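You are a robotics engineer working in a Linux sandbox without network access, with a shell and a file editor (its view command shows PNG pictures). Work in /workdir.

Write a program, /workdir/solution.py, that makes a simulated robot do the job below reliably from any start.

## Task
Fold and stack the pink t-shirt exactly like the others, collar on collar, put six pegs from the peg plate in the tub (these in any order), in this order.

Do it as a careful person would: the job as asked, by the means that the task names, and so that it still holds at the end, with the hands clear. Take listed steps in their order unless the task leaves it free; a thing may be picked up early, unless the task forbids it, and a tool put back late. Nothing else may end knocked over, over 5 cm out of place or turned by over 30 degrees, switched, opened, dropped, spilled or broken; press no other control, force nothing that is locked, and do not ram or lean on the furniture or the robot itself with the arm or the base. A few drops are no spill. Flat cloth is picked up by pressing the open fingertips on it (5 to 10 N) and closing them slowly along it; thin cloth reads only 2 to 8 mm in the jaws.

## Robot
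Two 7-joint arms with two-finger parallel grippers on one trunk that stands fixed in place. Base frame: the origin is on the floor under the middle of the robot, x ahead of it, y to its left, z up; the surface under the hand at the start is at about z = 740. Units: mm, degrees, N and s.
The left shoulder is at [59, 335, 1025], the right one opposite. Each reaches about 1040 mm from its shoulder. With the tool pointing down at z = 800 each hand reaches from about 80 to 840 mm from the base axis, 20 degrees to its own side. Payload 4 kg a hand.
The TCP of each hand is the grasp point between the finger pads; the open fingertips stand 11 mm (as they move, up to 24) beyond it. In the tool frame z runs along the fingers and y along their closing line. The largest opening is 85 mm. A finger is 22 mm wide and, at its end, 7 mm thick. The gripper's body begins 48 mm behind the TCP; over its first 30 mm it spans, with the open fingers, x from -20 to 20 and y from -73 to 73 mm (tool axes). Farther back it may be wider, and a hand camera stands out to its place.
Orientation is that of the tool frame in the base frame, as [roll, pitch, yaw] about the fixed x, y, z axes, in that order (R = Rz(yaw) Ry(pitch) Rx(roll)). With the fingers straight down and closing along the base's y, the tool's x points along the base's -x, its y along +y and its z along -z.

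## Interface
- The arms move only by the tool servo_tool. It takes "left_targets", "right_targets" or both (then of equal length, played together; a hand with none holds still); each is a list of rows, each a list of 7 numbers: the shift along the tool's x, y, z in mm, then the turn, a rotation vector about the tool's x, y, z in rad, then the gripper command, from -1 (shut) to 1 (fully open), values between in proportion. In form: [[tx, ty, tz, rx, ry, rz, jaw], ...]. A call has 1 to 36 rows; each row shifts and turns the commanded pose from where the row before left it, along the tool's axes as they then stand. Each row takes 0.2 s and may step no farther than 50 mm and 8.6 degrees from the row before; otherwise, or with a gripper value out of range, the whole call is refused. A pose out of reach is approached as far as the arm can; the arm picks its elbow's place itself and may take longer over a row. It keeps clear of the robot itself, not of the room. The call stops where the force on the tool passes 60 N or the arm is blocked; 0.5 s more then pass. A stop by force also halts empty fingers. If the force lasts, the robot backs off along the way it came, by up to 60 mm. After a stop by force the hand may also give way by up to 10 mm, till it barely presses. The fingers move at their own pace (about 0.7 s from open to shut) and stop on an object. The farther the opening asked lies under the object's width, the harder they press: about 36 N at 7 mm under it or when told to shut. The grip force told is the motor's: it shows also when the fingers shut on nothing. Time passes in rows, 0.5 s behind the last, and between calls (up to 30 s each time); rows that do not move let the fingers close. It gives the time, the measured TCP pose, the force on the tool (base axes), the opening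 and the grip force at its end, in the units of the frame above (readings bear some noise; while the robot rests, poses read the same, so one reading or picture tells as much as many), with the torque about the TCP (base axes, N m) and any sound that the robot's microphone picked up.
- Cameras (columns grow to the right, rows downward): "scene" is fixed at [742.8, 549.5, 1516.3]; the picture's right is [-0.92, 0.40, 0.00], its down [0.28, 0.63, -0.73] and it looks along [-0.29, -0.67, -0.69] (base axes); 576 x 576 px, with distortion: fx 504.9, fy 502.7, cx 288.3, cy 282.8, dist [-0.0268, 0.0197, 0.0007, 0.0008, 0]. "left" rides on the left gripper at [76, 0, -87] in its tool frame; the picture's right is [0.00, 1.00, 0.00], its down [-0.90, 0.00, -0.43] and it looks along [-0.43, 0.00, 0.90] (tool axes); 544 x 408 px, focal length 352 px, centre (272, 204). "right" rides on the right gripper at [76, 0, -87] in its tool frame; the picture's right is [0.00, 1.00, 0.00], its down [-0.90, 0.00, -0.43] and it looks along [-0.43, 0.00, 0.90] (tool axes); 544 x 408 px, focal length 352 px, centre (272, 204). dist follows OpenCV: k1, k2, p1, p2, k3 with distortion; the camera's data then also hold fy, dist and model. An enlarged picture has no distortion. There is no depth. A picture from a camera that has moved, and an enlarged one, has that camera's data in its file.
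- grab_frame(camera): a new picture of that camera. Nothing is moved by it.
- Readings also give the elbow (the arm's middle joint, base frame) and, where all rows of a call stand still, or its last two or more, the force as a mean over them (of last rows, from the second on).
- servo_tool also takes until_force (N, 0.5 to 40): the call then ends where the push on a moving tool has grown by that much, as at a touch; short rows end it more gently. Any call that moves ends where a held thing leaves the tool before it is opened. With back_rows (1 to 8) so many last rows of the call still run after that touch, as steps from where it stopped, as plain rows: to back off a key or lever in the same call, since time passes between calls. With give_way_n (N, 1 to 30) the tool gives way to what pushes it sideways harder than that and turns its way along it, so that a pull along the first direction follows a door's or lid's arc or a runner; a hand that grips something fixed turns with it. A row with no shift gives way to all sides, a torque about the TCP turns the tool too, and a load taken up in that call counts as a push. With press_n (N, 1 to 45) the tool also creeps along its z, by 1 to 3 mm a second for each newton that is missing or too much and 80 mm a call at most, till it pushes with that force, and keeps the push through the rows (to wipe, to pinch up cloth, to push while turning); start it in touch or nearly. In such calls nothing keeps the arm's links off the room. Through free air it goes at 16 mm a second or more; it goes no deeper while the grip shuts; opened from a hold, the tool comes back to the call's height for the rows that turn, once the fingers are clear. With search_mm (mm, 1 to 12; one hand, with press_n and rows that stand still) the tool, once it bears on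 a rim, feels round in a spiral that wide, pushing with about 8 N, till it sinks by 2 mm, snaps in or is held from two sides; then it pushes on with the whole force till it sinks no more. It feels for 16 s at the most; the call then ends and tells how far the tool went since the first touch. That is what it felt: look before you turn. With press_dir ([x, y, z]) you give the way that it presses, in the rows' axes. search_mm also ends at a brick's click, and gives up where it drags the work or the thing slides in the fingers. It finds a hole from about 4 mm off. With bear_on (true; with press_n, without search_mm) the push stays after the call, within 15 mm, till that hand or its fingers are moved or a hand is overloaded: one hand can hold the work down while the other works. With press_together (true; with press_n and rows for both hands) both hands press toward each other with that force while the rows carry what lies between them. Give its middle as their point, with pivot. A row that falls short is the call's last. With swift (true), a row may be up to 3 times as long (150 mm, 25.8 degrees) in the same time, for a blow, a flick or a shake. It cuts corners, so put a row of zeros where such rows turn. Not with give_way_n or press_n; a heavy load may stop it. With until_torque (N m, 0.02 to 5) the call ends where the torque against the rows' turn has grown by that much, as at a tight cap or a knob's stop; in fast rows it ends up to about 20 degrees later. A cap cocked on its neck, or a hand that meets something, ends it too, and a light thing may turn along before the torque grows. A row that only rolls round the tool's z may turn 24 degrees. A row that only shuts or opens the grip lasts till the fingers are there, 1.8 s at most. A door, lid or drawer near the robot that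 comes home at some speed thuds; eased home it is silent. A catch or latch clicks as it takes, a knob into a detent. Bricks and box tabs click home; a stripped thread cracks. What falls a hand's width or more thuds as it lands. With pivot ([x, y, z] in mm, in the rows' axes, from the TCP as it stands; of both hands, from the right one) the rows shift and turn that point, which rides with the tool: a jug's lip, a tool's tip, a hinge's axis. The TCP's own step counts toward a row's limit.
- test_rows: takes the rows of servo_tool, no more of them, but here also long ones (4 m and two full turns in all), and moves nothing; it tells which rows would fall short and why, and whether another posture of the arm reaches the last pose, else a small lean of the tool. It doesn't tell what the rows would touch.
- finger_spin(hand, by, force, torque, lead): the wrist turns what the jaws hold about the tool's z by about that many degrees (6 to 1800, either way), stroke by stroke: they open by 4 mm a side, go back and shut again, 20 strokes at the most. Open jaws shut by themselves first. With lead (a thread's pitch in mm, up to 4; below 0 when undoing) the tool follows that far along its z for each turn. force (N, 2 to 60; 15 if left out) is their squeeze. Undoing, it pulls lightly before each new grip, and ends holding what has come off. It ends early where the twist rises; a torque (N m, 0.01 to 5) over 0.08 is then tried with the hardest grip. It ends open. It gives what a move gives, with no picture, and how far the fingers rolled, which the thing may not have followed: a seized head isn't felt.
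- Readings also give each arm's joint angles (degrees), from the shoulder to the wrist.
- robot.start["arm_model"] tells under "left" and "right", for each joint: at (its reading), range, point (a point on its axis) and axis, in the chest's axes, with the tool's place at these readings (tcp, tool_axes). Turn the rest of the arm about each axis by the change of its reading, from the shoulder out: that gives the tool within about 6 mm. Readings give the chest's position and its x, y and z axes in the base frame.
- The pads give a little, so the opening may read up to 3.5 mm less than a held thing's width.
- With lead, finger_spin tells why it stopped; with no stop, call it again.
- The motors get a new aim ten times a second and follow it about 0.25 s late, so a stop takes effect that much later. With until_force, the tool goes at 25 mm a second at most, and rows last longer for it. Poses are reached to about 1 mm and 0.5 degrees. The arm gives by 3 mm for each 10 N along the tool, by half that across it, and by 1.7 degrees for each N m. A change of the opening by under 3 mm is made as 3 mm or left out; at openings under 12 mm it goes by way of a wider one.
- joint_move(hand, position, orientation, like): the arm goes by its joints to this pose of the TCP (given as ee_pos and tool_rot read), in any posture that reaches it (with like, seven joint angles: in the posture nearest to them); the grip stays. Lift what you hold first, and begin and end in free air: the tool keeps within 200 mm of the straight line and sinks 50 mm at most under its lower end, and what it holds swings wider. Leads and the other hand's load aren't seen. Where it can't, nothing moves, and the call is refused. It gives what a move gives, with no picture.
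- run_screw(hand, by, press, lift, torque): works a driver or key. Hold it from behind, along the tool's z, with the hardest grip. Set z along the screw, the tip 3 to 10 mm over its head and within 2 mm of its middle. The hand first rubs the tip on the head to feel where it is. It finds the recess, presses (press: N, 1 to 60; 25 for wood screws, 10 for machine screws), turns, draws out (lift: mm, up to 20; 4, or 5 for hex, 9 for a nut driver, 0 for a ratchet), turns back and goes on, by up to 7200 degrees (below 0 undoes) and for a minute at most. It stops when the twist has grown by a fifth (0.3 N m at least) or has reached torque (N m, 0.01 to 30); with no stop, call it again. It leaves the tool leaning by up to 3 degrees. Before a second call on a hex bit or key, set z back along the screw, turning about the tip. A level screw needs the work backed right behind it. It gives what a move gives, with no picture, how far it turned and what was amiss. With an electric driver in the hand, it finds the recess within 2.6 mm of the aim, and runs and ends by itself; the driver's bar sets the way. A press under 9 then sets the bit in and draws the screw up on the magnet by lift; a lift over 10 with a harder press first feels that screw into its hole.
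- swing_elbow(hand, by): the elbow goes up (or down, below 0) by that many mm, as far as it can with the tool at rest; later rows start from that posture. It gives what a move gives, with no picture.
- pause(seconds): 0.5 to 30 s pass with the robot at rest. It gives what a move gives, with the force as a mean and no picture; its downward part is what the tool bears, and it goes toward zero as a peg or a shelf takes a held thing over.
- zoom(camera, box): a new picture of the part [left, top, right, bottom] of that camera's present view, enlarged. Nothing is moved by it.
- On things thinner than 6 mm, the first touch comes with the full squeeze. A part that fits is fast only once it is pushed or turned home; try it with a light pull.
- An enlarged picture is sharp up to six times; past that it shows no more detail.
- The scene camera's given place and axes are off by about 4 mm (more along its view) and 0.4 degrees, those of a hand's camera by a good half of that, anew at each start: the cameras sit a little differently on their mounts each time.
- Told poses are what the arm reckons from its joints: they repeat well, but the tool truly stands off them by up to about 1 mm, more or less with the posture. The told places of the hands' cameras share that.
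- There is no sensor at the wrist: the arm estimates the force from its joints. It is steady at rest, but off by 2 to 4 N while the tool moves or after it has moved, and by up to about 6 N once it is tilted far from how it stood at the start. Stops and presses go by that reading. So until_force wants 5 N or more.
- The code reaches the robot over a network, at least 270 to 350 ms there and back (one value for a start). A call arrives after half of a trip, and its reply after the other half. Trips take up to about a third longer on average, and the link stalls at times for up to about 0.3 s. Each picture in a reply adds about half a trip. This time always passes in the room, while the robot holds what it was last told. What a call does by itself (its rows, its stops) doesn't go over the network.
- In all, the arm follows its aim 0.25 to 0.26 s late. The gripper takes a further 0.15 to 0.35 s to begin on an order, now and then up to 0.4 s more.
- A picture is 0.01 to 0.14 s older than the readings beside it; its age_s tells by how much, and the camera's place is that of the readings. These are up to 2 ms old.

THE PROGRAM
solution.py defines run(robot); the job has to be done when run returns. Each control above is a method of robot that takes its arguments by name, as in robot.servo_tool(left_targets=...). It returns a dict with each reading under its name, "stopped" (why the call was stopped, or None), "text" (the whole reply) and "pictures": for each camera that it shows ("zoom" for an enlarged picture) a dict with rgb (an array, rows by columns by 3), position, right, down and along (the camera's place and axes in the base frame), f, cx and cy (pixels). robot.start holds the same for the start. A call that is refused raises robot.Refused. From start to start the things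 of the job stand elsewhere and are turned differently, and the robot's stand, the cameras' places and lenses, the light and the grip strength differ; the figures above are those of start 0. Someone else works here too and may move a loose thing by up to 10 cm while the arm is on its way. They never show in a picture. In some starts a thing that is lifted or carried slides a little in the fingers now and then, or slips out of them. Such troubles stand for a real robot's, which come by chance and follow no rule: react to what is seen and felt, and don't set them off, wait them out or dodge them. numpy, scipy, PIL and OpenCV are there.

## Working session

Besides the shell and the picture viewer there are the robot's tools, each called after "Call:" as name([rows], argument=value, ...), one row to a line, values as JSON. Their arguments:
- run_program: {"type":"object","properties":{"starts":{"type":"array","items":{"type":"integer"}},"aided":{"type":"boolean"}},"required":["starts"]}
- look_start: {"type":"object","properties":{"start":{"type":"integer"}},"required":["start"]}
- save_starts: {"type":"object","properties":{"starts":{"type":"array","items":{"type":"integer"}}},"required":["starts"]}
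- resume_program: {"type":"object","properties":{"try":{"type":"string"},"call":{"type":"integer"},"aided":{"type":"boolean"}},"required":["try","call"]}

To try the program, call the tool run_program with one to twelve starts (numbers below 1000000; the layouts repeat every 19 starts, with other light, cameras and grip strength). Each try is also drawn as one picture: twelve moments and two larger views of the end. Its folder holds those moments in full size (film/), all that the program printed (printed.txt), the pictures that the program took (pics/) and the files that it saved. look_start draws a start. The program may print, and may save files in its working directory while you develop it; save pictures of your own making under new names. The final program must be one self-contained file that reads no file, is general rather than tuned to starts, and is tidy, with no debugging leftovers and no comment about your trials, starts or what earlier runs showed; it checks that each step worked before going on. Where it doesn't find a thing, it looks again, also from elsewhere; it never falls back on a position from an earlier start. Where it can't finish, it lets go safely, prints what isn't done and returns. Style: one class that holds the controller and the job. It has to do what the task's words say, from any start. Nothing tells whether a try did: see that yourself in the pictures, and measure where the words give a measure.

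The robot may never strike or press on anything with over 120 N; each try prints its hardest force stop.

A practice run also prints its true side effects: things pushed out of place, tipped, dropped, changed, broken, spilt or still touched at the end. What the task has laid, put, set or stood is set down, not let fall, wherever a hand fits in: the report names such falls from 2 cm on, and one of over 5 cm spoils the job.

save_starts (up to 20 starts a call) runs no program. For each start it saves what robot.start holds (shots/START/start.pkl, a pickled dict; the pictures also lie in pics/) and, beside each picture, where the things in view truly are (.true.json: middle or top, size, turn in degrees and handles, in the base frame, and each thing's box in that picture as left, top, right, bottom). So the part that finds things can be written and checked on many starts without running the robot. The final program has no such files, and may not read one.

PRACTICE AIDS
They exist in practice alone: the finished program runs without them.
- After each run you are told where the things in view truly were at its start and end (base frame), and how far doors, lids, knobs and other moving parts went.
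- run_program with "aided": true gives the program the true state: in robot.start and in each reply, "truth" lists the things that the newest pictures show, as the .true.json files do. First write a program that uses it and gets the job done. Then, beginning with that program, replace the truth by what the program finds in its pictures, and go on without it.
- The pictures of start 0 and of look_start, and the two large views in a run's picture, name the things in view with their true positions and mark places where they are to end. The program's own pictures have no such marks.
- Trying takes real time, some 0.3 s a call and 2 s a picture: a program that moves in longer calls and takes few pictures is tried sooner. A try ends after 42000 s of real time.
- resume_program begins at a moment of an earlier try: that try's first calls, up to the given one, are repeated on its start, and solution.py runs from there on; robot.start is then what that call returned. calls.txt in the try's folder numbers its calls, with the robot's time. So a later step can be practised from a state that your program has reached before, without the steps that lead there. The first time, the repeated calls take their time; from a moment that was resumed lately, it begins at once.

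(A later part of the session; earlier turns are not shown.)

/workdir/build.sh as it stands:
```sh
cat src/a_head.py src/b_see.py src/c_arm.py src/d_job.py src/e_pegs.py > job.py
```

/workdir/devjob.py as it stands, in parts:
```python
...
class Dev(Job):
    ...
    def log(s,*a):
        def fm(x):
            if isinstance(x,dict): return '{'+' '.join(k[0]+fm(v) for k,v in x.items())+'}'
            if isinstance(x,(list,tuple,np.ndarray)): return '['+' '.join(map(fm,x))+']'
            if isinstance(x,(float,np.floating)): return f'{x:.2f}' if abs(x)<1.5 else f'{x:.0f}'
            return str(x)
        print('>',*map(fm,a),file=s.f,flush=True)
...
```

```bash
cd /workdir && sed -n 331,660p src/d_job.py
```

```text
    def fold_sleeve(self, side, crease, reach):
        """`reach` tells how far out the sleeve's tip would lie if it were smoothed."""
        tip = local(self.frame, self.side_corner(side, 0, lambda v: v < 260)[0])
        self.pinch({self.folder: (place(self.frame, tip + (-13 * side, 4)), heading(self.frame, (-side, 0.1)), 0)}, slack=60)
        u, v = local(self.frame, self.tip(self.folder)[:2])
        self.log("sleeve tip", tip, "held", u, v, "line", crease)
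        self.carry_over(side, (side * (2 * crease - reach) + tip[0] - u, v - SLEEVE_PULL), 18 if side > 0 else 26, 0, 45)
        if max(self.edge(side, v) for v in range(60, 260, 25)) > crease + 45:
            raise Miss("a sleeve did not stay folded")

    def fold_sides(self):
        """Folds each side in, the hem first. The second crease makes up half of what the first is off."""
        crease = CREASE
        for side, climb in ((1, 0), (-1, 8)):
            reach = 0.3 * SLEEVE_REACH + 0.7 * max(self.edge(side, v) for v in range(60, 200, 25)) + climb
            self.retry(lambda: self.fold_hem_corner(side, crease), self.see_shirt)
            self.retry(lambda: self.fold_sleeve(side, crease, reach), self.see_shirt)
            if max(self.edge(side, v) for v in (370, 400, 420)) > crease + 25:
                self.retry(lambda: self.fold_hem_corner(side, crease), self.see_shirt)
            crease += np.clip(0.5 * (crease + 2 - np.mean([self.edge(side, v) for v in (80, 150, 220)])), -8, 8)

    def pinch_end(self, frame, turns, **options):
        """Takes the end of the shirt that a frame's v points to by its two corners. Gives the places held."""
        outline = local(frame, self.ring)
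        end = outline[outline[:, 1] > outline[:, 1].max() - 45, 0]
        leftward, grips = np.sign(unit(frame[2] - 90)[1]), {}
        for hand in HANDS:
            u = (end.max() + end.min()) / 2 + leftward * SIDE[hand] * max(np.ptp(end) / 2 - 24, 57)
            v = outline[np.abs(outline[:, 0] - np.clip(u, end.min(), end.max())) < 12, 1].max()
            grips[hand] = (place(frame, (u, v - 16)), frame[2] + 180, turns[hand])
        self.pinch(grips, slack=10, **options)
        return np.array([local(frame, self.tip(hand)[:2]) for hand in HANDS])

    def fold_in_half(self):
        """Brings the hem up to the collar with both hands, or as near to it as each can reach."""
        up = -unit(self.frame[2])
        held = self.pinch_end(self.frame, dict.fromkeys(HANDS, 0), bias=0.5)
        centre = np.mean([self.edge(1, v) - self.edge(-1, v) for v in (70, 100, 130)]) / 2 + HEM_DRIFT
        routes = {}
        for hand, (u, v) in zip(HANDS, held - (held[:, 0].mean() - centre, 0)):
            stop, lean = HEM_STOP + np.clip(SHIRT_LENGTH - 28 - v, -10, 30), self.aim[hand][4:6] + 25 * up
            for short in range(0, 50, 7):
                end = np.r_[place(self.frame, (u, stop + short)), TABLE + 24]
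                if norm(self.pose(hand, end, lean=lean)[4:6]) < 72:
                    break
            self.log("half", hand, u, v, stop, short)
            routes[hand] = self.arc(hand, end, 0, lean, 0.36, 8)
        self.move(routes, 35)
        self.let_go(dict.fromkeys(HANDS, up), 34, (13, 2))

    def see_packet(self):
        """The frame of the folded shirt (its middle, with v toward the fold) and its width and length."""
        self.see_shirt()
        centre, _, _, along = box(self.ring)
        packet = np.r_[centre, self.frame[2] + wrap(along - self.frame[2], 90)]
        size = np.ptp(local(packet, self.ring), axis=0)
        self.log("packet", packet, size, "in frame", local(self.frame, self.ring).min(0), local(self.frame, self.ring).max(0))
        if not (np.abs(size - (PILE_WIDTH, PILE_LENGTH) + 2) < 28).all():
            raise Undone("the folded shirt has not the size of the others")
        return packet, size

    def fold(self):
        try:
            self.fold_sides()
            self.retry(self.fold_in_half, self.see_shirt)
        except Mishap as mishap:
            self.release()
            raise Undone(mishap) from mishap

    # ------------------------------------------------------------ stacking

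    def plan_tray(self, packet, size):
        """The tray's way to where both hands can lay the shirt on it: it slides, turns on the spot and slides on."""
        home = self.tray
        overhang = (self.cells[..., 0] > max(self.front - 130, 140)) & (self.cells[..., 0] < self.front + 30)
        free = self.table | overhang | (np.abs(local(home, self.cells)) < TRAY_HALF + 22).all(-1)
        taken = (np.abs(local(packet, self.cells) - (0, 5)) < size / 2 + (0, 5)).all(-1)  # the fingers need room at the fold
        room = clearance(ndimage.binary_closing(free, iterations=4) & ~taken)
        spots = self.cells[::3, ::3][room[::3, ::3] > 90]
        spots = spots[local(packet, spots)[:, 0] < 120]
        parts = np.linspace(0, 1, 11)[1:, None, None]

        def crowding(frames):
            rims = place(frames[..., None, :], TRAY[::5])
            gap, jut = self.lookup(room, rims).min(-1), self.front - rims[..., 0].min(-1)
            return 4 * np.maximum(20 - gap, 0) + 0.7 * np.maximum(jut - 15, 0) + 5 * np.maximum(self.front + 55 - frames[..., 0], 0)

        def stretch(frames, hand, u):
            wrists = place(frames, (u, TRAY_HALF[1] + 60))
            reach, to_wall = norm(wrists - SHOULDER[hand][:2]), wrists[..., 1] - self.wall
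            return np.maximum(285 - reach, 0) + 0.4 * np.maximum(reach - 700, 0) + 3 * np.maximum(90 - to_wall, 0)

        options = []
        for yaw in (-190, -180, -170, -160):
            ends = np.c_[spots, np.full(len(spots), yaw)]
            cost = crowding(ends) + 0.02 * norm(spots - home[:2]) + 0.4 * abs(yaw + 175)
            for hand, (v, most) in product(HANDS, ((148, 970), (-92, 920))):
                tips = place(ends, (SIDE[hand] * 66, v))
                reach = norm(tips - SHOULDER[hand][:2])
                cost += sum(weight * np.maximum(reach - most - over, 0) for over, weight in ((-120, 0.15), (0, 1), (25, 10)))
                cost += 0.5 * np.maximum(240 - tips[:, 0], 0)
            for hand, u in product(HANDS, (-78, 78)):
                whole = [0, 0, 360 * (hand == "left")]
                total = cost + stretch(ends, hand, u)
                way = [home, np.c_[spots, np.full(len(spots), home[2])], ends + whole, ends[np.argmin(total)] + whole]
                legs = [(a + parts * (b - a), norm((b - a)[:, :2])) for a, b in zip(way, way[1:])]
                detour = sum((crowding(frames) + stretch(frames, hand, u)).max(0) + 0.02 * length for frames, length in legs)
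                best = np.argmin(detour)
                options.append((total.min() + detour[best], [way[1][best], way[2][best], way[3]]))
        self.log("tray plans", sorted(option[0] for option in options)[:3])
        return min(options, key=lambda option: option[0])[1]

    @staticmethod
    def rim_poses(trays, grip, gap, inside):
        """Poses astride the rim at the tray's collar end, the inner finger so far inside it."""
        u, twist, *lean = grip
        height = max(0.5 - (gap + 7) * np.sin(np.radians(lean[1])), 3) + max(11 * np.sin(np.radians(abs(lean[0]))), 1.5)
        points = np.c_[place(trays, (u, TRAY_HALF[1] - inside)), np.full(len(trays), TABLE + height)]
        inner = (0, -np.sin(np.radians(twist)) * gap / 2, finger_length(gap))
        return poses_at(points, trays[:, 2] + twist, place(trays * [0, 0, 1], lean), gap, [inner])

    def tray_grip(self, way):
        """The tray's frames along a way, and the hand and the grip that take it along with the least effort."""
        trays = [self.tray]
        for goal in way:
            change = goal - trays[-1]
            trays.extend(np.linspace(trays[-1], goal, 2 + int(max(norm(change[:2]) / 40, abs(change[2]) / 7)))[1:])
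        trays = np.array(trays)

        def effort(hand, *grip):
            poses = self.rim_poses(trays, grip, 4, 4)
            twist = np.abs(poses[:, 3] - [outward(hand, pose) for pose in poses]).max()
            wall = np.maximum(self.wall + 75 - (poses[:, 1] - WRIST_TO_TCP * tool_axes(poses)[:, 1, 2]), 0)
            u, _, sideways, inward = grip
            over_pile = max(inward - 4 + np.sign(u) * sideways / 3, 0) if inward > 4 else 0
            return (3 * (strain(hand, poses) + wall).max() + 0.5 * abs(sideways) + 2 * (inward + 12) + 20 * over_pile
                    + 0.1 * twist + 5 * max(twist - 135, 0))

        grips = product(HANDS, (-78, 78), (-270, -90, 90, 270), range(-48, 49, 12), (-12, -4, 4, 8, 12))
        cost, hand, *grip = min((effort(*grip), *grip) for grip in grips)
        return cost, trays, hand, grip

    def move_tray(self, way, look):
        """Takes the tray through the frames of `way`: in one grip if a hand can, else in a new one for each leg."""
        for leg in [way] if self.tray_grip(way)[0] < 70 else [[goal] for goal in way]:
            for near in (8, 22, 26, 30, 40):
                misses = [norm((goal - self.tray) * (1, 1, 2)) for goal in leg]
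                if misses[-1] < near:
                    break
                try:
                    self.slide_tray(leg[np.argmin(misses):])
                except Mishap:
                    self.release()
                look()
            else:
                raise Mishap("the tray would not move")

    def slide_tray(self, way):
        """Takes the tray by its rim and slides it through the frames of `way`."""
        _, trays, hand, grip = self.tray_grip(way)
        self.log("tray", trays[0], *way, "grip", hand, grip)
        astride, held = self.rim_poses(trays[:1], grip, 26, 12)[0], self.rim_poses(trays, grip, 4, 4)
        held[:, 6] = 0
        self.alone(hand, self.raised(hand, astride, 160), astride)
        self.move({hand: [self.raised(hand, astride, 75), shifted(astride, (0, 0, 20))]})
        if not self.move({hand: astride}, 8, until_force=10) and self.aim[hand][2] > astride[2] + 3:
            self.move({hand: self.raised(hand, astride, 120)})
            raise Miss("the fingers did not get round the tray's rim")
        self.move({hand: [(astride + held[0]) / 2, held[0], held[0], held[0]]})
        self.confirm_grip([hand])
        try:
            self.move({hand: list(held[1:])}, 25, resumes=0)
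        finally:  # if the rim slips out on the way, the tray stays about where the hand stopped
            self.follow_tray(trays[np.argmin(norm(held[:, :4] - self.aim[hand][:4]))])
        astride = self.rim_poses(trays[-1:], grip, 20, 8)[0]
        self.move({hand: [astride, astride, (shifted(astride, (0, 0, 25)), 15), self.raised(hand, astride, 110)]})

    def follow_tray(self, tray):
        self.pile = np.r_[place(tray, local(self.tray, self.pile[:2])), self.pile[2] + tray[2] - self.tray[2]]
        self.tray = tray

    def transfer(self, packet, size):
        """Lifts the folded shirt by its fold and draws it over the collar end of the pile, which turns it face up."""
        turn = wrap(self.pile[2] - packet[2])
        twists = {hand: turn - outward(hand, self.pile) + outward(hand, packet) for hand in HANDS}
        self.tip_room = np.minimum(self.tip_room, (np.abs(local(self.tray, self.cells)) - TRAY_HALF).max(-1) + 6)
        held = self.pinch_end(packet, twists, opening=46, bias=0, deepest=6, centred=True)  # farther in, the lower layer is missed
        outline, line = local(packet, self.ring), held[:, 1].mean()
        shoulders = outline[outline[:, 1] < 0, 0]
        offsets = dict(zip(HANDS, held - ((shoulders.min() + shoulders.max()) / 4, line)))
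        pinched = dict(self.aim)
        start = np.r_[place(packet, (0, line)), packet[2]]
        end = np.r_[place(self.pile, (0, FOLD_GAIN + size[1] / 2 - line - (PILE_LENGTH + size[1]) / 4)), packet[2] + turn]
        # The hanging collar comes down to one side if it is off the middle or the fold is askew, so the lay starts to the other.
        stray = 0.7 * local(packet, fit_collar(self.ring, self.frame))[0] - (held[0, 1] - held[1, 1]) - COLLAR_DRIFT
        aside = -np.clip(stray, -16, 16)
        self.log("transfer", held, "turn", turn, "stray", stray)

        def holding(hand, frame, z, trail):
            """The pose at a station: the frame between the hands, its height, and how far the fingers trail.

            The hand that grips nearer to the fold stands higher while the shirt hangs, and farther on once it lies."""
            u, nearer = offsets[hand]
            ahead, above = nearer * unit(90 - 90 * trail / STACK_LAY[-1][2])
            lean = place(frame * [0, 0, 1], local(start * [0, 0, 1], pinched[hand][4:6]) + (0, trail))
            az = pinched[hand][3] + frame[2] - start[2]
            pose = self.pose(hand, np.r_[place(frame, (u, -ahead)), z + above], az, 0, lean, shun=[90 * SIDE[hand]])
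            return shifted(pose, (0, 0, 11 * abs(tool_axes(pose)[2, 0])))

        def carry(stations):
            return {hand: [holding(hand, *station) for station in stations] for hand in HANDS}

        def along(frame, v):
            return np.r_[place(frame, (aside * np.clip(v / 150, 0, 1), v)), frame[2]]

        lift = [(along(start, -25), TABLE + 80, 0), (along(start, -90), TABLE + 230, 0)]
        across = np.linspace(along(start, -60), along(end, STACK_LAY[0][0]), 7)
        self.move(carry(lift), 40)
        if len(self.holders()) < 2:
            raise Undone("the folded shirt slipped out of a hand")
        self.move(carry([(frame, PILE_TOP + 245, 0) for frame in across]), 40)
        self.move(carry([(along(end, v), PILE_TOP + height, trail) for v, height, trail in STACK_LAY]), 30)
        self.log("laid", {hand: self.aim[hand][3:6] for hand in HANDS})
        self.leave_stack()

    def leave_stack(self):
        self.let_go({hand: unit(heading(self.pile, (0.3 * SIDE[hand], -1))) for hand in HANDS}, 24, (8, 22))

    def draw_onto_pile(self):
        """If the shirt came to lie short of the pile's far edge, draws it there by its fold."""
        far = self.pile + (0, 0, 180)
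        if self.ring is None or not 20 < PILE_LENGTH / 2 - local(far, self.ring)[:, 1].max() < 120:
            return
        held = self.pinch_end(far, dict.fromkeys(HANDS, 0), opening=46, bias=0, level=PILE_TOP)
        self.log("draw", held)
        routes = {}
        for hand, u in zip(HANDS, held[:, 0] - held[:, 0].mean()):
            end = np.r_[place(far, (u, PILE_LENGTH / 2 - 16 - FOLD_GAIN)), PILE_TOP + 20]
            routes[hand] = self.arc(hand, end, 0, self.aim[hand][4:6] + 25 * unit(self.pile[2]), 0.4, 4)
        self.move(routes, 20)
        self.leave_stack()
        self.see_stack()

    def see_stack(self):
        """Looks at the tray once the pink shirt should be on it."""
        for distance in (440, 620):
            point = np.r_[self.pile[:2], PILE_TOP]
            picture = self.view(self.best_hand(point), point, distance)
            self.ring = find_pink(picture, PILE_TOP + 18)
            for centre in [self.tray[:2]] + ([] if self.ring is None else [middle(self.ring)]):
                tray = find_tray(picture, np.r_[centre, self.tray[2]])
                if tray is not None:
                    self.log("tray moved", tray - self.tray)
                    return self.follow_tray(tray)

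    def lay_on_pile(self):
        """Lays the folded shirt on the pile, and looks how it lies then, even if the step broke off."""
        try:
            self.retry(lambda: self.transfer(*self.see_packet()), self.see_pile)
            self.see_stack()
            self.retry(self.draw_onto_pile, self.see_stack)
        except Mishap:
            self.release()
            self.see_stack()

    def lies_neatly(self, slack):
        """Whether the shirt's edges and collar are on those of the pile, with nothing sticking out."""
        if self.ring is None:
            return False
        outline = local(self.pile, self.ring)
        beyond = np.array([-outline.min(0), outline.max(0)]) - (PILE_WIDTH / 2, PILE_LENGTH / 2)
        self.log("stacked", self.pile, beyond)
        if np.abs(beyond).max() > EDGE_LIMIT + slack:
            return False
        collar = fit_collar(self.ring, np.r_[place(self.pile, (0, outline[:, 1].max())), self.pile[2] + 180])
        self.log("collar", local(self.pile, collar)[0], "tab", tab(outline))
        return abs(local(self.pile, collar)[0]) < EDGE_LIMIT + slack and tab(outline) < TAB_LIMIT + slack

    def take_off_pile(self):
        """If the shirt lies on the pile, lifts it off and lays it back where it was folded."""
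        spots = place(self.pile, list(product(range(-60, 61, 20), range(-80, 81, 20))))
        depths = [-1 if self.ring is None else cv2.pointPolygonTest(self.ring.astype(np.float32), tuple(spot), True) for spot in spots]
        if max(depths) < 10:
            return
        hand, spot = self.folder, spots[np.argmax(depths)]
        self.alone(hand, self.pose(hand, np.r_[spot, PILE_TOP + 200], 0), spot)
        self.pinch({hand: (spot, outward(hand, spot) + 90, 0)}, opening=46, bias=0, level=PILE_TOP)
        self.move({hand: [self.raised(hand, self.aim[hand], 290), self.pose(hand, self.spot(0, 170, 340))]}, 40)
        self.move({hand: [self.pose(hand, self.spot(0, v, height)) for v, height in ((170, 200), (90, 46))]})
        self.let_go({hand: np.zeros(2)}, opening=70)

    def stack(self, may_undo):
        """The pile stands out of one hand's reach and faces away, so its tray is fetched and put back afterwards."""
        self.see_pile()
        home, tip_room, way = self.tray, self.tip_room, self.plan_tray(*self.see_packet())
        try:
            self.move_tray(way, self.see_pile)
            self.lay_on_pile()
            neat = self.lies_neatly(2)
            if may_undo and not neat:
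                self.retry(self.take_off_pile, self.see_stack)
                raise Undone("the shirt does not lie neatly on the pile")
        except Mishap:
            self.release()
            self.see_stack()
            raise
        finally:
            self.tip_room = tip_room
            self.move_tray([way[1], way[0], home] if abs(self.tray[2] - home[2]) > 30 else [home], self.see_stack)
        if not (neat and self.lies_neatly(10)):
            raise Mishap("the shirt does not lie neatly on the pile")

    def do_shirt(self):
        self.survey()
        self.retry(self.draw_out_heap, self.views.clear)
        self.see_shirt()
        self.lay_anew(self.spread, NEAR_CORNERS)
        for rounds_left in (2, 1, 0):
            try:
                self.flatten()
                self.fold()
                return self.stack(may_undo=rounds_left > 0)
            except Undone:
                if not rounds_left:
                    raise
                self.see_shirt()
```

```bash
cd /workdir && cat src/e_pegs.py; cat strip.py mk.py
```

```text
    # ------------------------------------------------------------ pegs

    def see_tub(self):
        for _ in range(3):
            point = np.r_[self.search(find_tub, "the tub"), TUB_RIM]
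            guess = find_tub(self.view(self.best_hand(point), point, 520))
            if guess is not None:
                return guess
            self.views.clear()
        raise Mishap("the tub was not found")

    def loose_pegs(self, picture, tub):
        return [peg for peg in find_pegs(picture) if TUB_RADIUS + 8 < norm(peg[:2] - tub) < 520]

    def peg_pose(self, hand, peg, height, opening):
        out = outward(hand, peg)
        az = out + wrap(peg[2] - out, 180)
        return self.pose(hand, np.r_[peg[:2], PEG_FOOT + height], az, opening, shun=(az - 90, az + 90))

    def check_peg(self, hand):
        if self.now[hand + "_opening"] < PEG_HELD:
            raise Miss("the peg is not in the fingers")

    def take_peg(self, hand, peg, tub):
        """Hovers over the peg till it lies still under the fingers, then grips it across its middle."""
        for _ in range(4):
            hover = self.peg_pose(hand, peg, 125, 31)
            self.move({hand: [shifted(self.aim[hand], (0, 0, max(0, hover[2] - self.aim[hand][2]))), hover]})
            seen = self.loose_pegs(self.picture(hand), tub)
            if not seen:
                raise Miss("a peg is not where it was")
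            nearest = min(seen, key=lambda other: norm(other[:2] - peg[:2]))
            peg, off = nearest, norm(nearest[:2] - peg[:2])
            if off < 14:
                break
        grip = self.peg_pose(hand, peg, 4, 31)
        self.log("peg", peg, off)
        self.move({hand: shifted(grip, (0, 0, 26))})
        if not self.move({hand: grip}, 12, until_force=10) and self.tip(hand)[2] > PEG_FOOT + 10:
            self.move({hand: shifted(grip, (0, 0, 120))})
            raise Miss("the fingers landed on something beside a peg")
        self.move({hand: shifted(self.aim[hand], opening=PEG_GRIP)})
        self.move({hand: shifted(self.aim[hand], (0, 0, 125))}, 35)
        self.check_peg(hand)
        return peg

    def put_peg(self, hand, peg, tub, count):
        """Lowers the held peg into the tub, where pegs lie in crossed layers of two. Gives the tub's place."""
        layer, side = divmod(min(count, PEGS - 1), 2)
        width, tilt = self.now[hand + "_opening"], self.aim[hand][4:6] @ unit(self.aim[hand][3])
        az = outward(hand, tub) + (35 if layer % 2 else -35)
        height = 80
        for _ in range(6):
            self.move({hand: self.pose(hand, np.r_[tub, TUB_RIM + height], az, lean=tilt * unit(az))})
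            self.check_peg(hand)
            seen = find_tub(self.picture(hand))
            if seen is not None and norm(seen - tub) < 20:
                break
            tub, height = (tub, min(height + 150, 380)) if seen is None else (seen, height)
        else:
            self.move({hand: self.peg_pose(hand, peg, 125, PEG_GRIP)})
            raise Mishap("the tub was not found")
        tub = seen
        spot = tub + (20 * side - 10) * unit(az + 90)
        height = max(TUB_FLOOR + layer * PEG_HEIGHT + 5, TUB_RIM - 58)
        down = self.pose(hand, np.r_[spot, height], az, lean=tilt * unit(az))
        self.log("tub", tub, "layer", layer)
        self.move({hand: [shifted(down, (0, 0, TUB_RIM + 20 - height)), shifted(down, (0, 0, 28))]}, 35)
        self.move({hand: down}, 10, until_force=6)
        opened = shifted(self.aim[hand], opening=width + 7)
        self.move({hand: [opened, opened, (shifted(opened, (0, 0, 25)), 12), shifted(opened, (0, 0, 130))]})
        return tub

    def see_pegs(self, row, tub):
        """The hand for the pegs at a place, and the pegs that it sees there, in the order of their row."""
        hand = self.best_hand(np.r_[row, PEG_FOOT], np.r_[tub, TUB_FLOOR])
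        pegs = self.loose_pegs(self.view(hand, np.r_[row, PEG_FOOT], 520), tub)
        self.log("pegs", len(pegs), hand)
        return hand, sorted(pegs, key=lambda peg: peg[:2] @ unit(pegs[0][2] + 90))

    def do_pegs(self):
        """Goes on till six pegs are put in and none is seen lying outside the tub."""
        tub, row, count = self.see_tub(), None, 0
        for _ in range(PEGS + 4):
            if row is None:
                row = self.search(lambda picture: self.loose_pegs(picture, tub) or None, f"peg number {count + 1}")[0][:2]
            hand, pegs = self.see_pegs(row, tub)
            pegs = [peg for peg in pegs if count < PEGS or norm(peg[:2] - row) < 200]
            if not pegs and count >= PEGS:
                return
            row = np.mean(pegs, 0)[:2] if pegs else None
            self.views.clear()
            with suppress(Miss):
                for peg in pegs:
                    tub = self.put_peg(hand, self.take_peg(hand, peg, tub), tub, count)
                    count += 1
        raise Mishap("some still lie outside the tub")

    # ------------------------------------------------------------ the job

    def run(self):
        """Takes the steps in their order, and stops at one that cannot be finished."""
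        steps = {"folding and stacking the pink shirt": self.do_shirt, "putting the pegs in the tub": self.do_pegs}
        for name in list(steps):
            try:
                steps[name]()
            except Exception as mishap:
                self.release()
                print(f"Not done: {', '.join(steps)} ({mishap})")
                return
            del steps[name]


def run(robot):
    Job(robot).run()
"""job.py without its log lines -> final.py"""
import re,os
os.system('sh build.sh')
s='\n'.join(l for l in open('job.py').read().split('\n') if not re.match(r'\s*self\.log\(',l))
open('final.py','w').write(s)
compile(s,'final.py','exec')
"""mk.py 'lambda start: {...}' : job.py + inlined logger -> self-contained solution.py"""
import sys,os
os.system('sh build.sh')
s=open('job.py').read(); s=s[:s.index('def run(robot):')]
s+='''
import os,time,pickle,traceback,sys
class Spy:
    def __init__(s,robot,d): s.r=robot; s.d=d; s.Refused=robot.Refused; s.start=robot.start
    def __getattr__(s,n):
        def call(**k):
            try: r=getattr(s.r,n)(**k)
            except s.Refused as e: s.d.log('REFUSED',n,str(e)[:200]); raise
            s.d.after(n,k,r); return r
        return call
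def stage():
    f=sys._getframe(); names=[]
    while f:
        if f.f_code.co_qualname.startswith('Job.'): names.append(f.f_code.co_name)
        f=f.f_back
    return [n for n in names[::-1] if n not in('run','do_shirt','move','picture','view_patch','view','retry','<lambda>','flatten','fold_sides','<listcomp>','<dictcomp>')]
'''
d=open('devjob.py').read(); d=d[d.index('class Dev(Job):'):d.index('    def peek(s')]
d=d.replace("s.start=int(re.search(r'start(\\d+)',os.getcwd()).group(1))","s.start=int((re.search(r'start(\\d+)',os.getcwd()) or [0,0])[1])")
s+=d+'''    def peek(s,X,half=170):
        p=s.raw.start['pictures']['scene']; e=np.array(X,float)-p['position']; c=np.array([e@p['right'],e@p['down']])/(e@p['along'])*p['f']+[p['cx'],p['cy']]; r=half*p['f']/norm(e)
        c=np.clip(c,r,575-r); s.robot.zoom(camera='scene',box=[int(v) for v in (c[0]-r,c[1]-r,c[0]+r,c[1]+r)])
def run(robot):
    d=Dev(robot); K=(%s)(d.start); globals().update(K); print(K,file=d.f)
    try:
        d.run()
        if d.pile is not None: d.peek(np.r_[d.pile[:2],PILE_TOP],200)
    except Exception: print(traceback.format_exc(),file=d.f,flush=True); print('EXC')
'''%(sys.argv[1] if sys.argv[1:] else 'lambda s:{}')
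open('solution.py','w').write(s); compile(s,'s','exec')
```

```bash
cd /workdir && cat devjob.py | head -70; cat tmp/slips.py; ls runs | tail -20; df -h /workdir | tail -1; cat tmp/expo.txt | head -30
```

```text
import os,re,time,pickle,traceback,sys,numpy as np,cv2
from job import *
import job
class Spy:
    def __init__(s,robot,d): s.r=robot; s.d=d; s.Refused=robot.Refused; s.start=robot.start
    def __getattr__(s,n):
        def call(**k):
            try: r=getattr(s.r,n)(**k)
            except s.Refused as e: s.d.log('REFUSED',n,str(e)[:200]); raise
            s.d.after(n,k,r); return r
        return call
def stage():
    f=sys._getframe(); names=[]
    while f:
        if f.f_code.co_filename.endswith('job.py') and 'devjob' not in f.f_code.co_filename: names.append(f.f_code.co_name)
        f=f.f_back
    return [n for n in names[::-1] if n not in('run','do_shirt','move','picture','view_patch','view','retry','<lambda>','flatten','fold_sides','<listcomp>','<dictcomp>')]
class Dev(Job):
    def __init__(s,robot,K=None):
        s.t0=time.time(); s.f=open('log.txt','a'); s.start=int(re.search(r'start(\d+)',os.getcwd()).group(1)); s.np=0; s.nc=0; s.truth={}; s.raw=robot
        Job.__init__(s,Spy(robot,s))
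    def log(s,*a):
        def fm(x):
            if isinstance(x,dict): return '{'+' '.join(k[0]+fm(v) for k,v in x.items())+'}'
            if isinstance(x,(list,tuple,np.ndarray)): return '['+' '.join(map(fm,x))+']'
            if isinstance(x,(float,np.floating)): return f'{x:.2f}' if abs(x)<1.5 else f'{x:.0f}'
            return str(x)
        print('>',*map(fm,a),file=s.f,flush=True)
    def after(s,n,k,l):
        s.nc+=1; st=stage(); i=lambda v:' '.join(str(int(round(x))) for x in v)
        for t in l.get('truth') or []: s.truth[t['name']]=t
        if n in('grab_frame','zoom'):
            p=next(iter(l['pictures'].values())); name=f'p{s.np:02d}_{st[0] if st else "dev"}'; s.np+=1
            pickle.dump({'pic':p,'truth':l.get('truth'),'plan':s.plan,'pile':s.pile,'frame':s.frame,'stage':st},open(name+'.pkl','wb'))
            t=s.truth.get('pink t-shirt'); print(f'{s.nc:3d} PIC',name,('C '+', '.join(i(c) for c in t['own_corners']+[t['neck'],t['centre']])+f" top{t['top_z']:.0f} open{t['lies_open']}") if t and 'peg' not in name else '',file=s.f,flush=True); return
        msg=[(l['stopped'] or '')[:100]]+[k[:12]+':'+str(v)[:140] for k,v in l.items() if 'out of reach' in k or 'sound' in k]
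        hs=[h for h in HANDS if h+'_targets' in k or k.get('hand')==h] or HANDS
        print(f"{s.nc:3d} {time.time()-s.t0:4.0f} t{l['time_s']:5.1f} {n[:2]} {'.'.join(x[:9] for x in st):20}",*(f"|{h[0]} {i(l[h+'_ee_pos'])} F {i(l[h+'_contact_force'])} o{l[h+'_opening']:.1f} J {i(l[h+'_joint angles'][::2])}" for h in hs),*msg,file=s.f,flush=True)
    def release(s):
        print('RELEASE',traceback.format_exc()[-700:],file=s.f,flush=True); Job.release(s)
    def peek(s,X,half=170):
        from vis import project
        p=s.raw.start['pictures'].get('scene') or s.raw.grab_frame(camera='scene')['pictures']['scene']; c=project(p,np.array(X,float)); r=half*p['f']/norm(np.array(X)-p['position'])
        if np.isfinite(c).all():
            c=np.clip(c,r,575-r); s.robot.zoom(camera='scene',box=[int(v) for v in (c[0]-r,c[1]-r,c[0]+r,c[1]+r)])
    def peek_hang(s):
        t=(s.tip('left')+s.tip('right'))/2; s.peek(t-(0,0,100),220)
def guard(fn,K=lambda start:{},cls=Dev):
    def run(robot):
        d=cls(robot); job.__dict__.update(K(d.start)); d.log('K',{})
        print(K(d.start),file=d.f)
        try: fn(d)
        except Exception: print(traceback.format_exc(),file=d.f,flush=True); print('EXC')
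    return run
def restore(d,folder):
    """dev only: rebuild what the survey of an earlier try found"""
    import glob
    D=[pickle.load(open(f,'rb')) for f in sorted(glob.glob(f'/workdir/runs/{folder}/p*survey.pkl'))]
    for x in D: d.chart(x['pic'])
    L=pickle.load(open(sorted(glob.glob(f'/workdir/runs/{folder}/p*see_shirt.pkl'))[0],'rb'))
    d.plan,d.pile=L['plan'],L['pile']; d.folder=d.best_hand(*(d.spot(u,v) for u in(-150,150) for v in(100,400)))
def restore_at(d,folder,name):
    restore(d,folder); L=pickle.load(open(f'/workdir/runs/{folder}/{name}.pkl','rb')); d.pile,d.frame=L['pile'],L['frame']; return L
def restore_pics(d,folder,survey,flat,pile):
    """dev only: rebuild the state of a run of the final file from its pics (numbers)"""
    import glob
    from vis import loadpic
    def L(n):
        p=loadpic(glob.glob(f'/workdir/runs/{folder}/pics/{n:03d}_*.json')[0][:-5]); return {k:(np.array(v) if isinstance(v,list) else v) for k,v in p.items()}
    for n in survey: d.chart(L(n))
import sys; sys.path.insert(0,'/workdir')
from devjob import *
V={401:('sleeve','right'),409:('hem','right'),429:('hem','left'),402:('hem','left'),448:('sleeve','left'),413:('hem','right'),
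   406:('half','left'),412:('half','right'),407:('transfer','left'),411:('transfer','right'),408:('tray',1),414:('tray',2)}
class Done(Exception): pass
class Slip(Dev):
    way=None; n=0; used=False; legs=0
    def drop(s,h):
        s.log('INJECT',h); o=shifted(s.aim[h],opening=30); c=shifted(o,opening=0); s.used=True
        Dev.move(s,{h:[o]*6+[c]*3})
    def lay_with_both(s,turns,way,*a):
        s.way='hem' if way is HEM_LAY else 'sleeve'; s.n=0
        try: Dev.lay_with_both(s,turns,way,*a)
        finally: s.way=None
    def move(s,routes,step=48.,resumes=8,**o):
        kind,h=V.get(s.start,('','')); caller=sys._getframe(1).f_code.co_name
        part=lambda a,b:{k:r[a:b] for k,r in routes.items()}
        if s.used: pass
        elif s.way and resumes==8:
            s.n+=1
            if kind==s.way and s.n==2:
                r=Dev.move(s,routes,step,resumes,**o); s.drop(h); return r
        elif kind=='half' and caller=='fold_in_half':
            Dev.move(s,part(0,3 if h=='left' else 2),step); s.drop(h); routes=part(3 if h=='left' else 2,None)
        elif kind=='transfer' and caller=='transfer':
            Dev.move(s,routes,step); s.drop(h); return True
        elif kind=='tray' and caller=='slide_tray' and resumes==0:
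            if hasattr(s,'laid')==(h==2):
                n=len(next(iter(routes.values())))
                if n>8:
                    Dev.move(s,part(0,n//2),step,0); s.used=True; s.log('INJECT tray',n); raise Mishap('cut')
        return Dev.move(s,routes,step,resumes,**o)
    def leave_stack(s):
        s.laid=True; Dev.leave_stack(s)
    def fold(s):
        if V.get(s.start,'  ')[0] in('sleeve','hem'): raise Done
        Dev.fold(s)
def go(d):
    try: d.do_shirt()
    except Done: pass
    except Mishap: d.release(); raise
    d.log('DONE')
run=guard(go,cls=Slip)
041_start409
041_start411
041_start412
041_start413
041_start414
041_start429
041_start448
047_start1000
047_start1009
047_start1015
047_start1018
047_start1026
047_start1041
047_start1051
047_start1054
047_start1071
047_start401
047_start406
047_start429
048_start1018
/dev/vda        252G  7.0G   75G   9% /
shots/1009 2 L mean 133 warm -0.48 purple -0.04 noise 2 | R mean 153 warm -0.47 purple -0.04 noise 5
shots/1048 3 L mean 123 warm -0.36 purple 0.01 noise 2 | R mean 146 warm -0.47 purple -0.04 noise 3
shots/1041 15 L mean 116 warm -0.32 purple -0.01 noise 3 | R mean 145 warm -0.38 purple -0.02 noise 2
shots/1083 0 L mean 139 warm -0.37 purple -0.05 noise 3 | R mean 142 warm -0.37 purple -0.06 noise 4
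shots/1065 1 L mean 142 warm -0.33 purple -0.02 noise 2 | R mean 142 warm -0.40 purple -0.05 noise 4
shots/1021 14 L mean 122 warm -0.37 purple -0.07 noise 3 | R mean 140 warm -0.32 purple -0.08 noise 5
shots/1022 15 L mean 140 warm -0.41 purple -0.06 noise 4 | R mean 139 warm nan purple nan noise nan
shots/1064 0 L mean 147 warm -0.36 purple -0.07 noise 5 | R mean 139 warm -0.40 purple -0.07 noise 2
shots/1090 7 L mean 126 warm -0.49 purple -0.07 noise 2 | R mean 138 warm -0.56 purple -0.08 noise 3
shots/1054 9 L mean 155 warm -0.41 purple -0.03 noise 3 | R mean 134 warm -0.43 purple -0.04 noise 2
shots/1011 4 L mean 137 warm -0.42 purple 0.00 noise 2 | R mean 133 warm -0.52 purple -0.07 noise 2
shots/1015 8 L mean 136 warm -0.51 purple -0.04 noise 2 | R mean 133 warm -0.58 purple -0.10 noise 4
shots/1025 18 L mean 122 warm -0.45 purple 0.01 noise 2 | R mean 131 warm -0.51 purple -0.02 noise 2
shots/1013 6 L mean 121 warm -0.52 purple -0.05 noise 2 | R mean 130 warm -0.49 purple -0.05 noise 3
shots/1027 1 L mean 112 warm -0.43 purple -0.06 noise 2 | R mean 129 warm -0.48 purple -0.11 noise 2
shots/1046 1 L mean 131 warm -0.39 purple -0.04 noise 2 | R mean 128 warm -0.45 purple -0.07 noise 3
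shots/1094 11 L mean 128 warm -0.37 purple -0.08 noise 3 | R mean 128 warm -0.38 purple -0.07 noise 3
shots/1063 18 L mean 113 warm -0.35 purple -0.02 noise 3 | R mean 128 warm -0.46 purple -0.01 noise 2
shots/1067 3 L mean 121 warm -0.41 purple -0.01 noise 3 | R mean 127 warm -0.34 purple -0.00 noise 3
shots/1058 13 L mean 110 warm -0.39 purple -0.01 noise 2 | R mean 127 warm -0.39 purple -0.03 noise 2
shots/1066 2 L mean 124 warm -0.36 purple -0.07 noise 4 | R mean 127 warm -0.32 purple -0.04 noise 2
shots/1033 7 L mean 113 warm -0.37 purple -0.08 noise 4 | R mean 126 warm -0.39 purple -0.11 noise 3
shots/1055 10 L mean 124 warm -0.39 purple -0.06 noise 2 | R mean 126 warm -0.45 purple -0.07 noise 3
shots/1052 7 L mean 109 warm -0.42 purple -0.02 noise 2 | R mean 126 warm -0.46 purple -0.06 noise 4
shots/1047 2 L mean 116 warm -0.40 purple -0.04 noise 2 | R mean 126 warm -0.49 purple -0.05 noise 3
shots/1002 14 L mean 118 warm -0.43 purple -0.05 noise 3 | R mean 125 warm -0.41 purple -0.04 noise 4
shots/1097 14 L mean 125 warm -0.31 purple -0.03 noise 4 | R mean 125 warm -0.42 purple -0.07 noise 2
shots/1096 13 L mean 121 warm -0.53 purple -0.02 noise 2 | R mean 125 warm -0.47 purple -0.03 noise 3
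shots/1040 14 L mean 123 warm -0.45 purple -0.05 noise 2 | R mean 125 warm -0.47 purple -0.06 noise 4
shots/1039 13 L mean 110 warm -0.43 purple -0.08 noise 5 | R mean 124 warm -0.45 purple -0.07 noise 5
```

```bash
cd /workdir && cp final.py tmp/final_v6.py && python3 mk.py && python3 - <<'E'
s=open('solution.py').read()
s=s.replace("def run(robot):\n    d=Dev(robot)","""class Redo(Dev):
    forced=False
    def lies_neatly(s,slack):
        r=Dev.lies_neatly(s,slack); s.log('NEAT',r,slack)
        if s.start in (1011,1047,1013) and not s.forced:
            s.forced=True; s.log('FORCED'); return False
        return r
def run(robot):
    d=Redo(robot)""")
open('solution.py','w').write(s); compile(s,'s','exec')
E
tail -22 solution.py
```

```text
            t=s.truth.get('pink t-shirt'); print(f'{s.nc:3d} PIC',name,('C '+', '.join(i(c) for c in t['own_corners']+[t['neck'],t['centre']])+f" top{t['top_z']:.0f} open{t['lies_open']}") if t and 'peg' not in name else '',file=s.f,flush=True); return
        msg=[(l['stopped'] or '')[:100]]+[k[:12]+':'+str(v)[:140] for k,v in l.items() if 'out of reach' in k or 'sound' in k]
        hs=[h for h in HANDS if h+'_targets' in k or k.get('hand')==h] or HANDS
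        print(f"{s.nc:3d} {time.time()-s.t0:4.0f} t{l['time_s']:5.1f} {n[:2]} {'.'.join(x[:9] for x in st):20}",*(f"|{h[0]} {i(l[h+'_ee_pos'])} F {i(l[h+'_contact_force'])} o{l[h+'_opening']:.1f} J {i(l[h+'_joint angles'][::2])}" for h in hs),*msg,file=s.f,flush=True)
    def release(s):
        print('RELEASE',traceback.format_exc()[-700:],file=s.f,flush=True); Job.release(s)
    def peek(s,X,half=170):
        p=s.raw.start['pictures']['scene']; e=np.array(X,float)-p['position']; c=np.array([e@p['right'],e@p['down']])/(e@p['along'])*p['f']+[p['cx'],p['cy']]; r=half*p['f']/norm(e)
        c=np.clip(c,r,575-r); s.robot.zoom(camera='scene',box=[int(v) for v in (c[0]-r,c[1]-r,c[0]+r,c[1]+r)])
class Redo(Dev):
    forced=False
    def lies_neatly(s,slack):
        r=Dev.lies_neatly(s,slack); s.log('NEAT',r,slack)
        if s.start in (1011,1047,1013) and not s.forced:
            s.forced=True; s.log('FORCED'); return False
        return r
def run(robot):
    d=Redo(robot); K=(lambda s:{})(d.start); globals().update(K); print(K,file=d.f)
    try:
        d.run()
        if d.pile is not None: d.peek(np.r_[d.pile[:2],PILE_TOP],200)
    except Exception: print(traceback.format_exc(),file=d.f,flush=True); print('EXC')
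```

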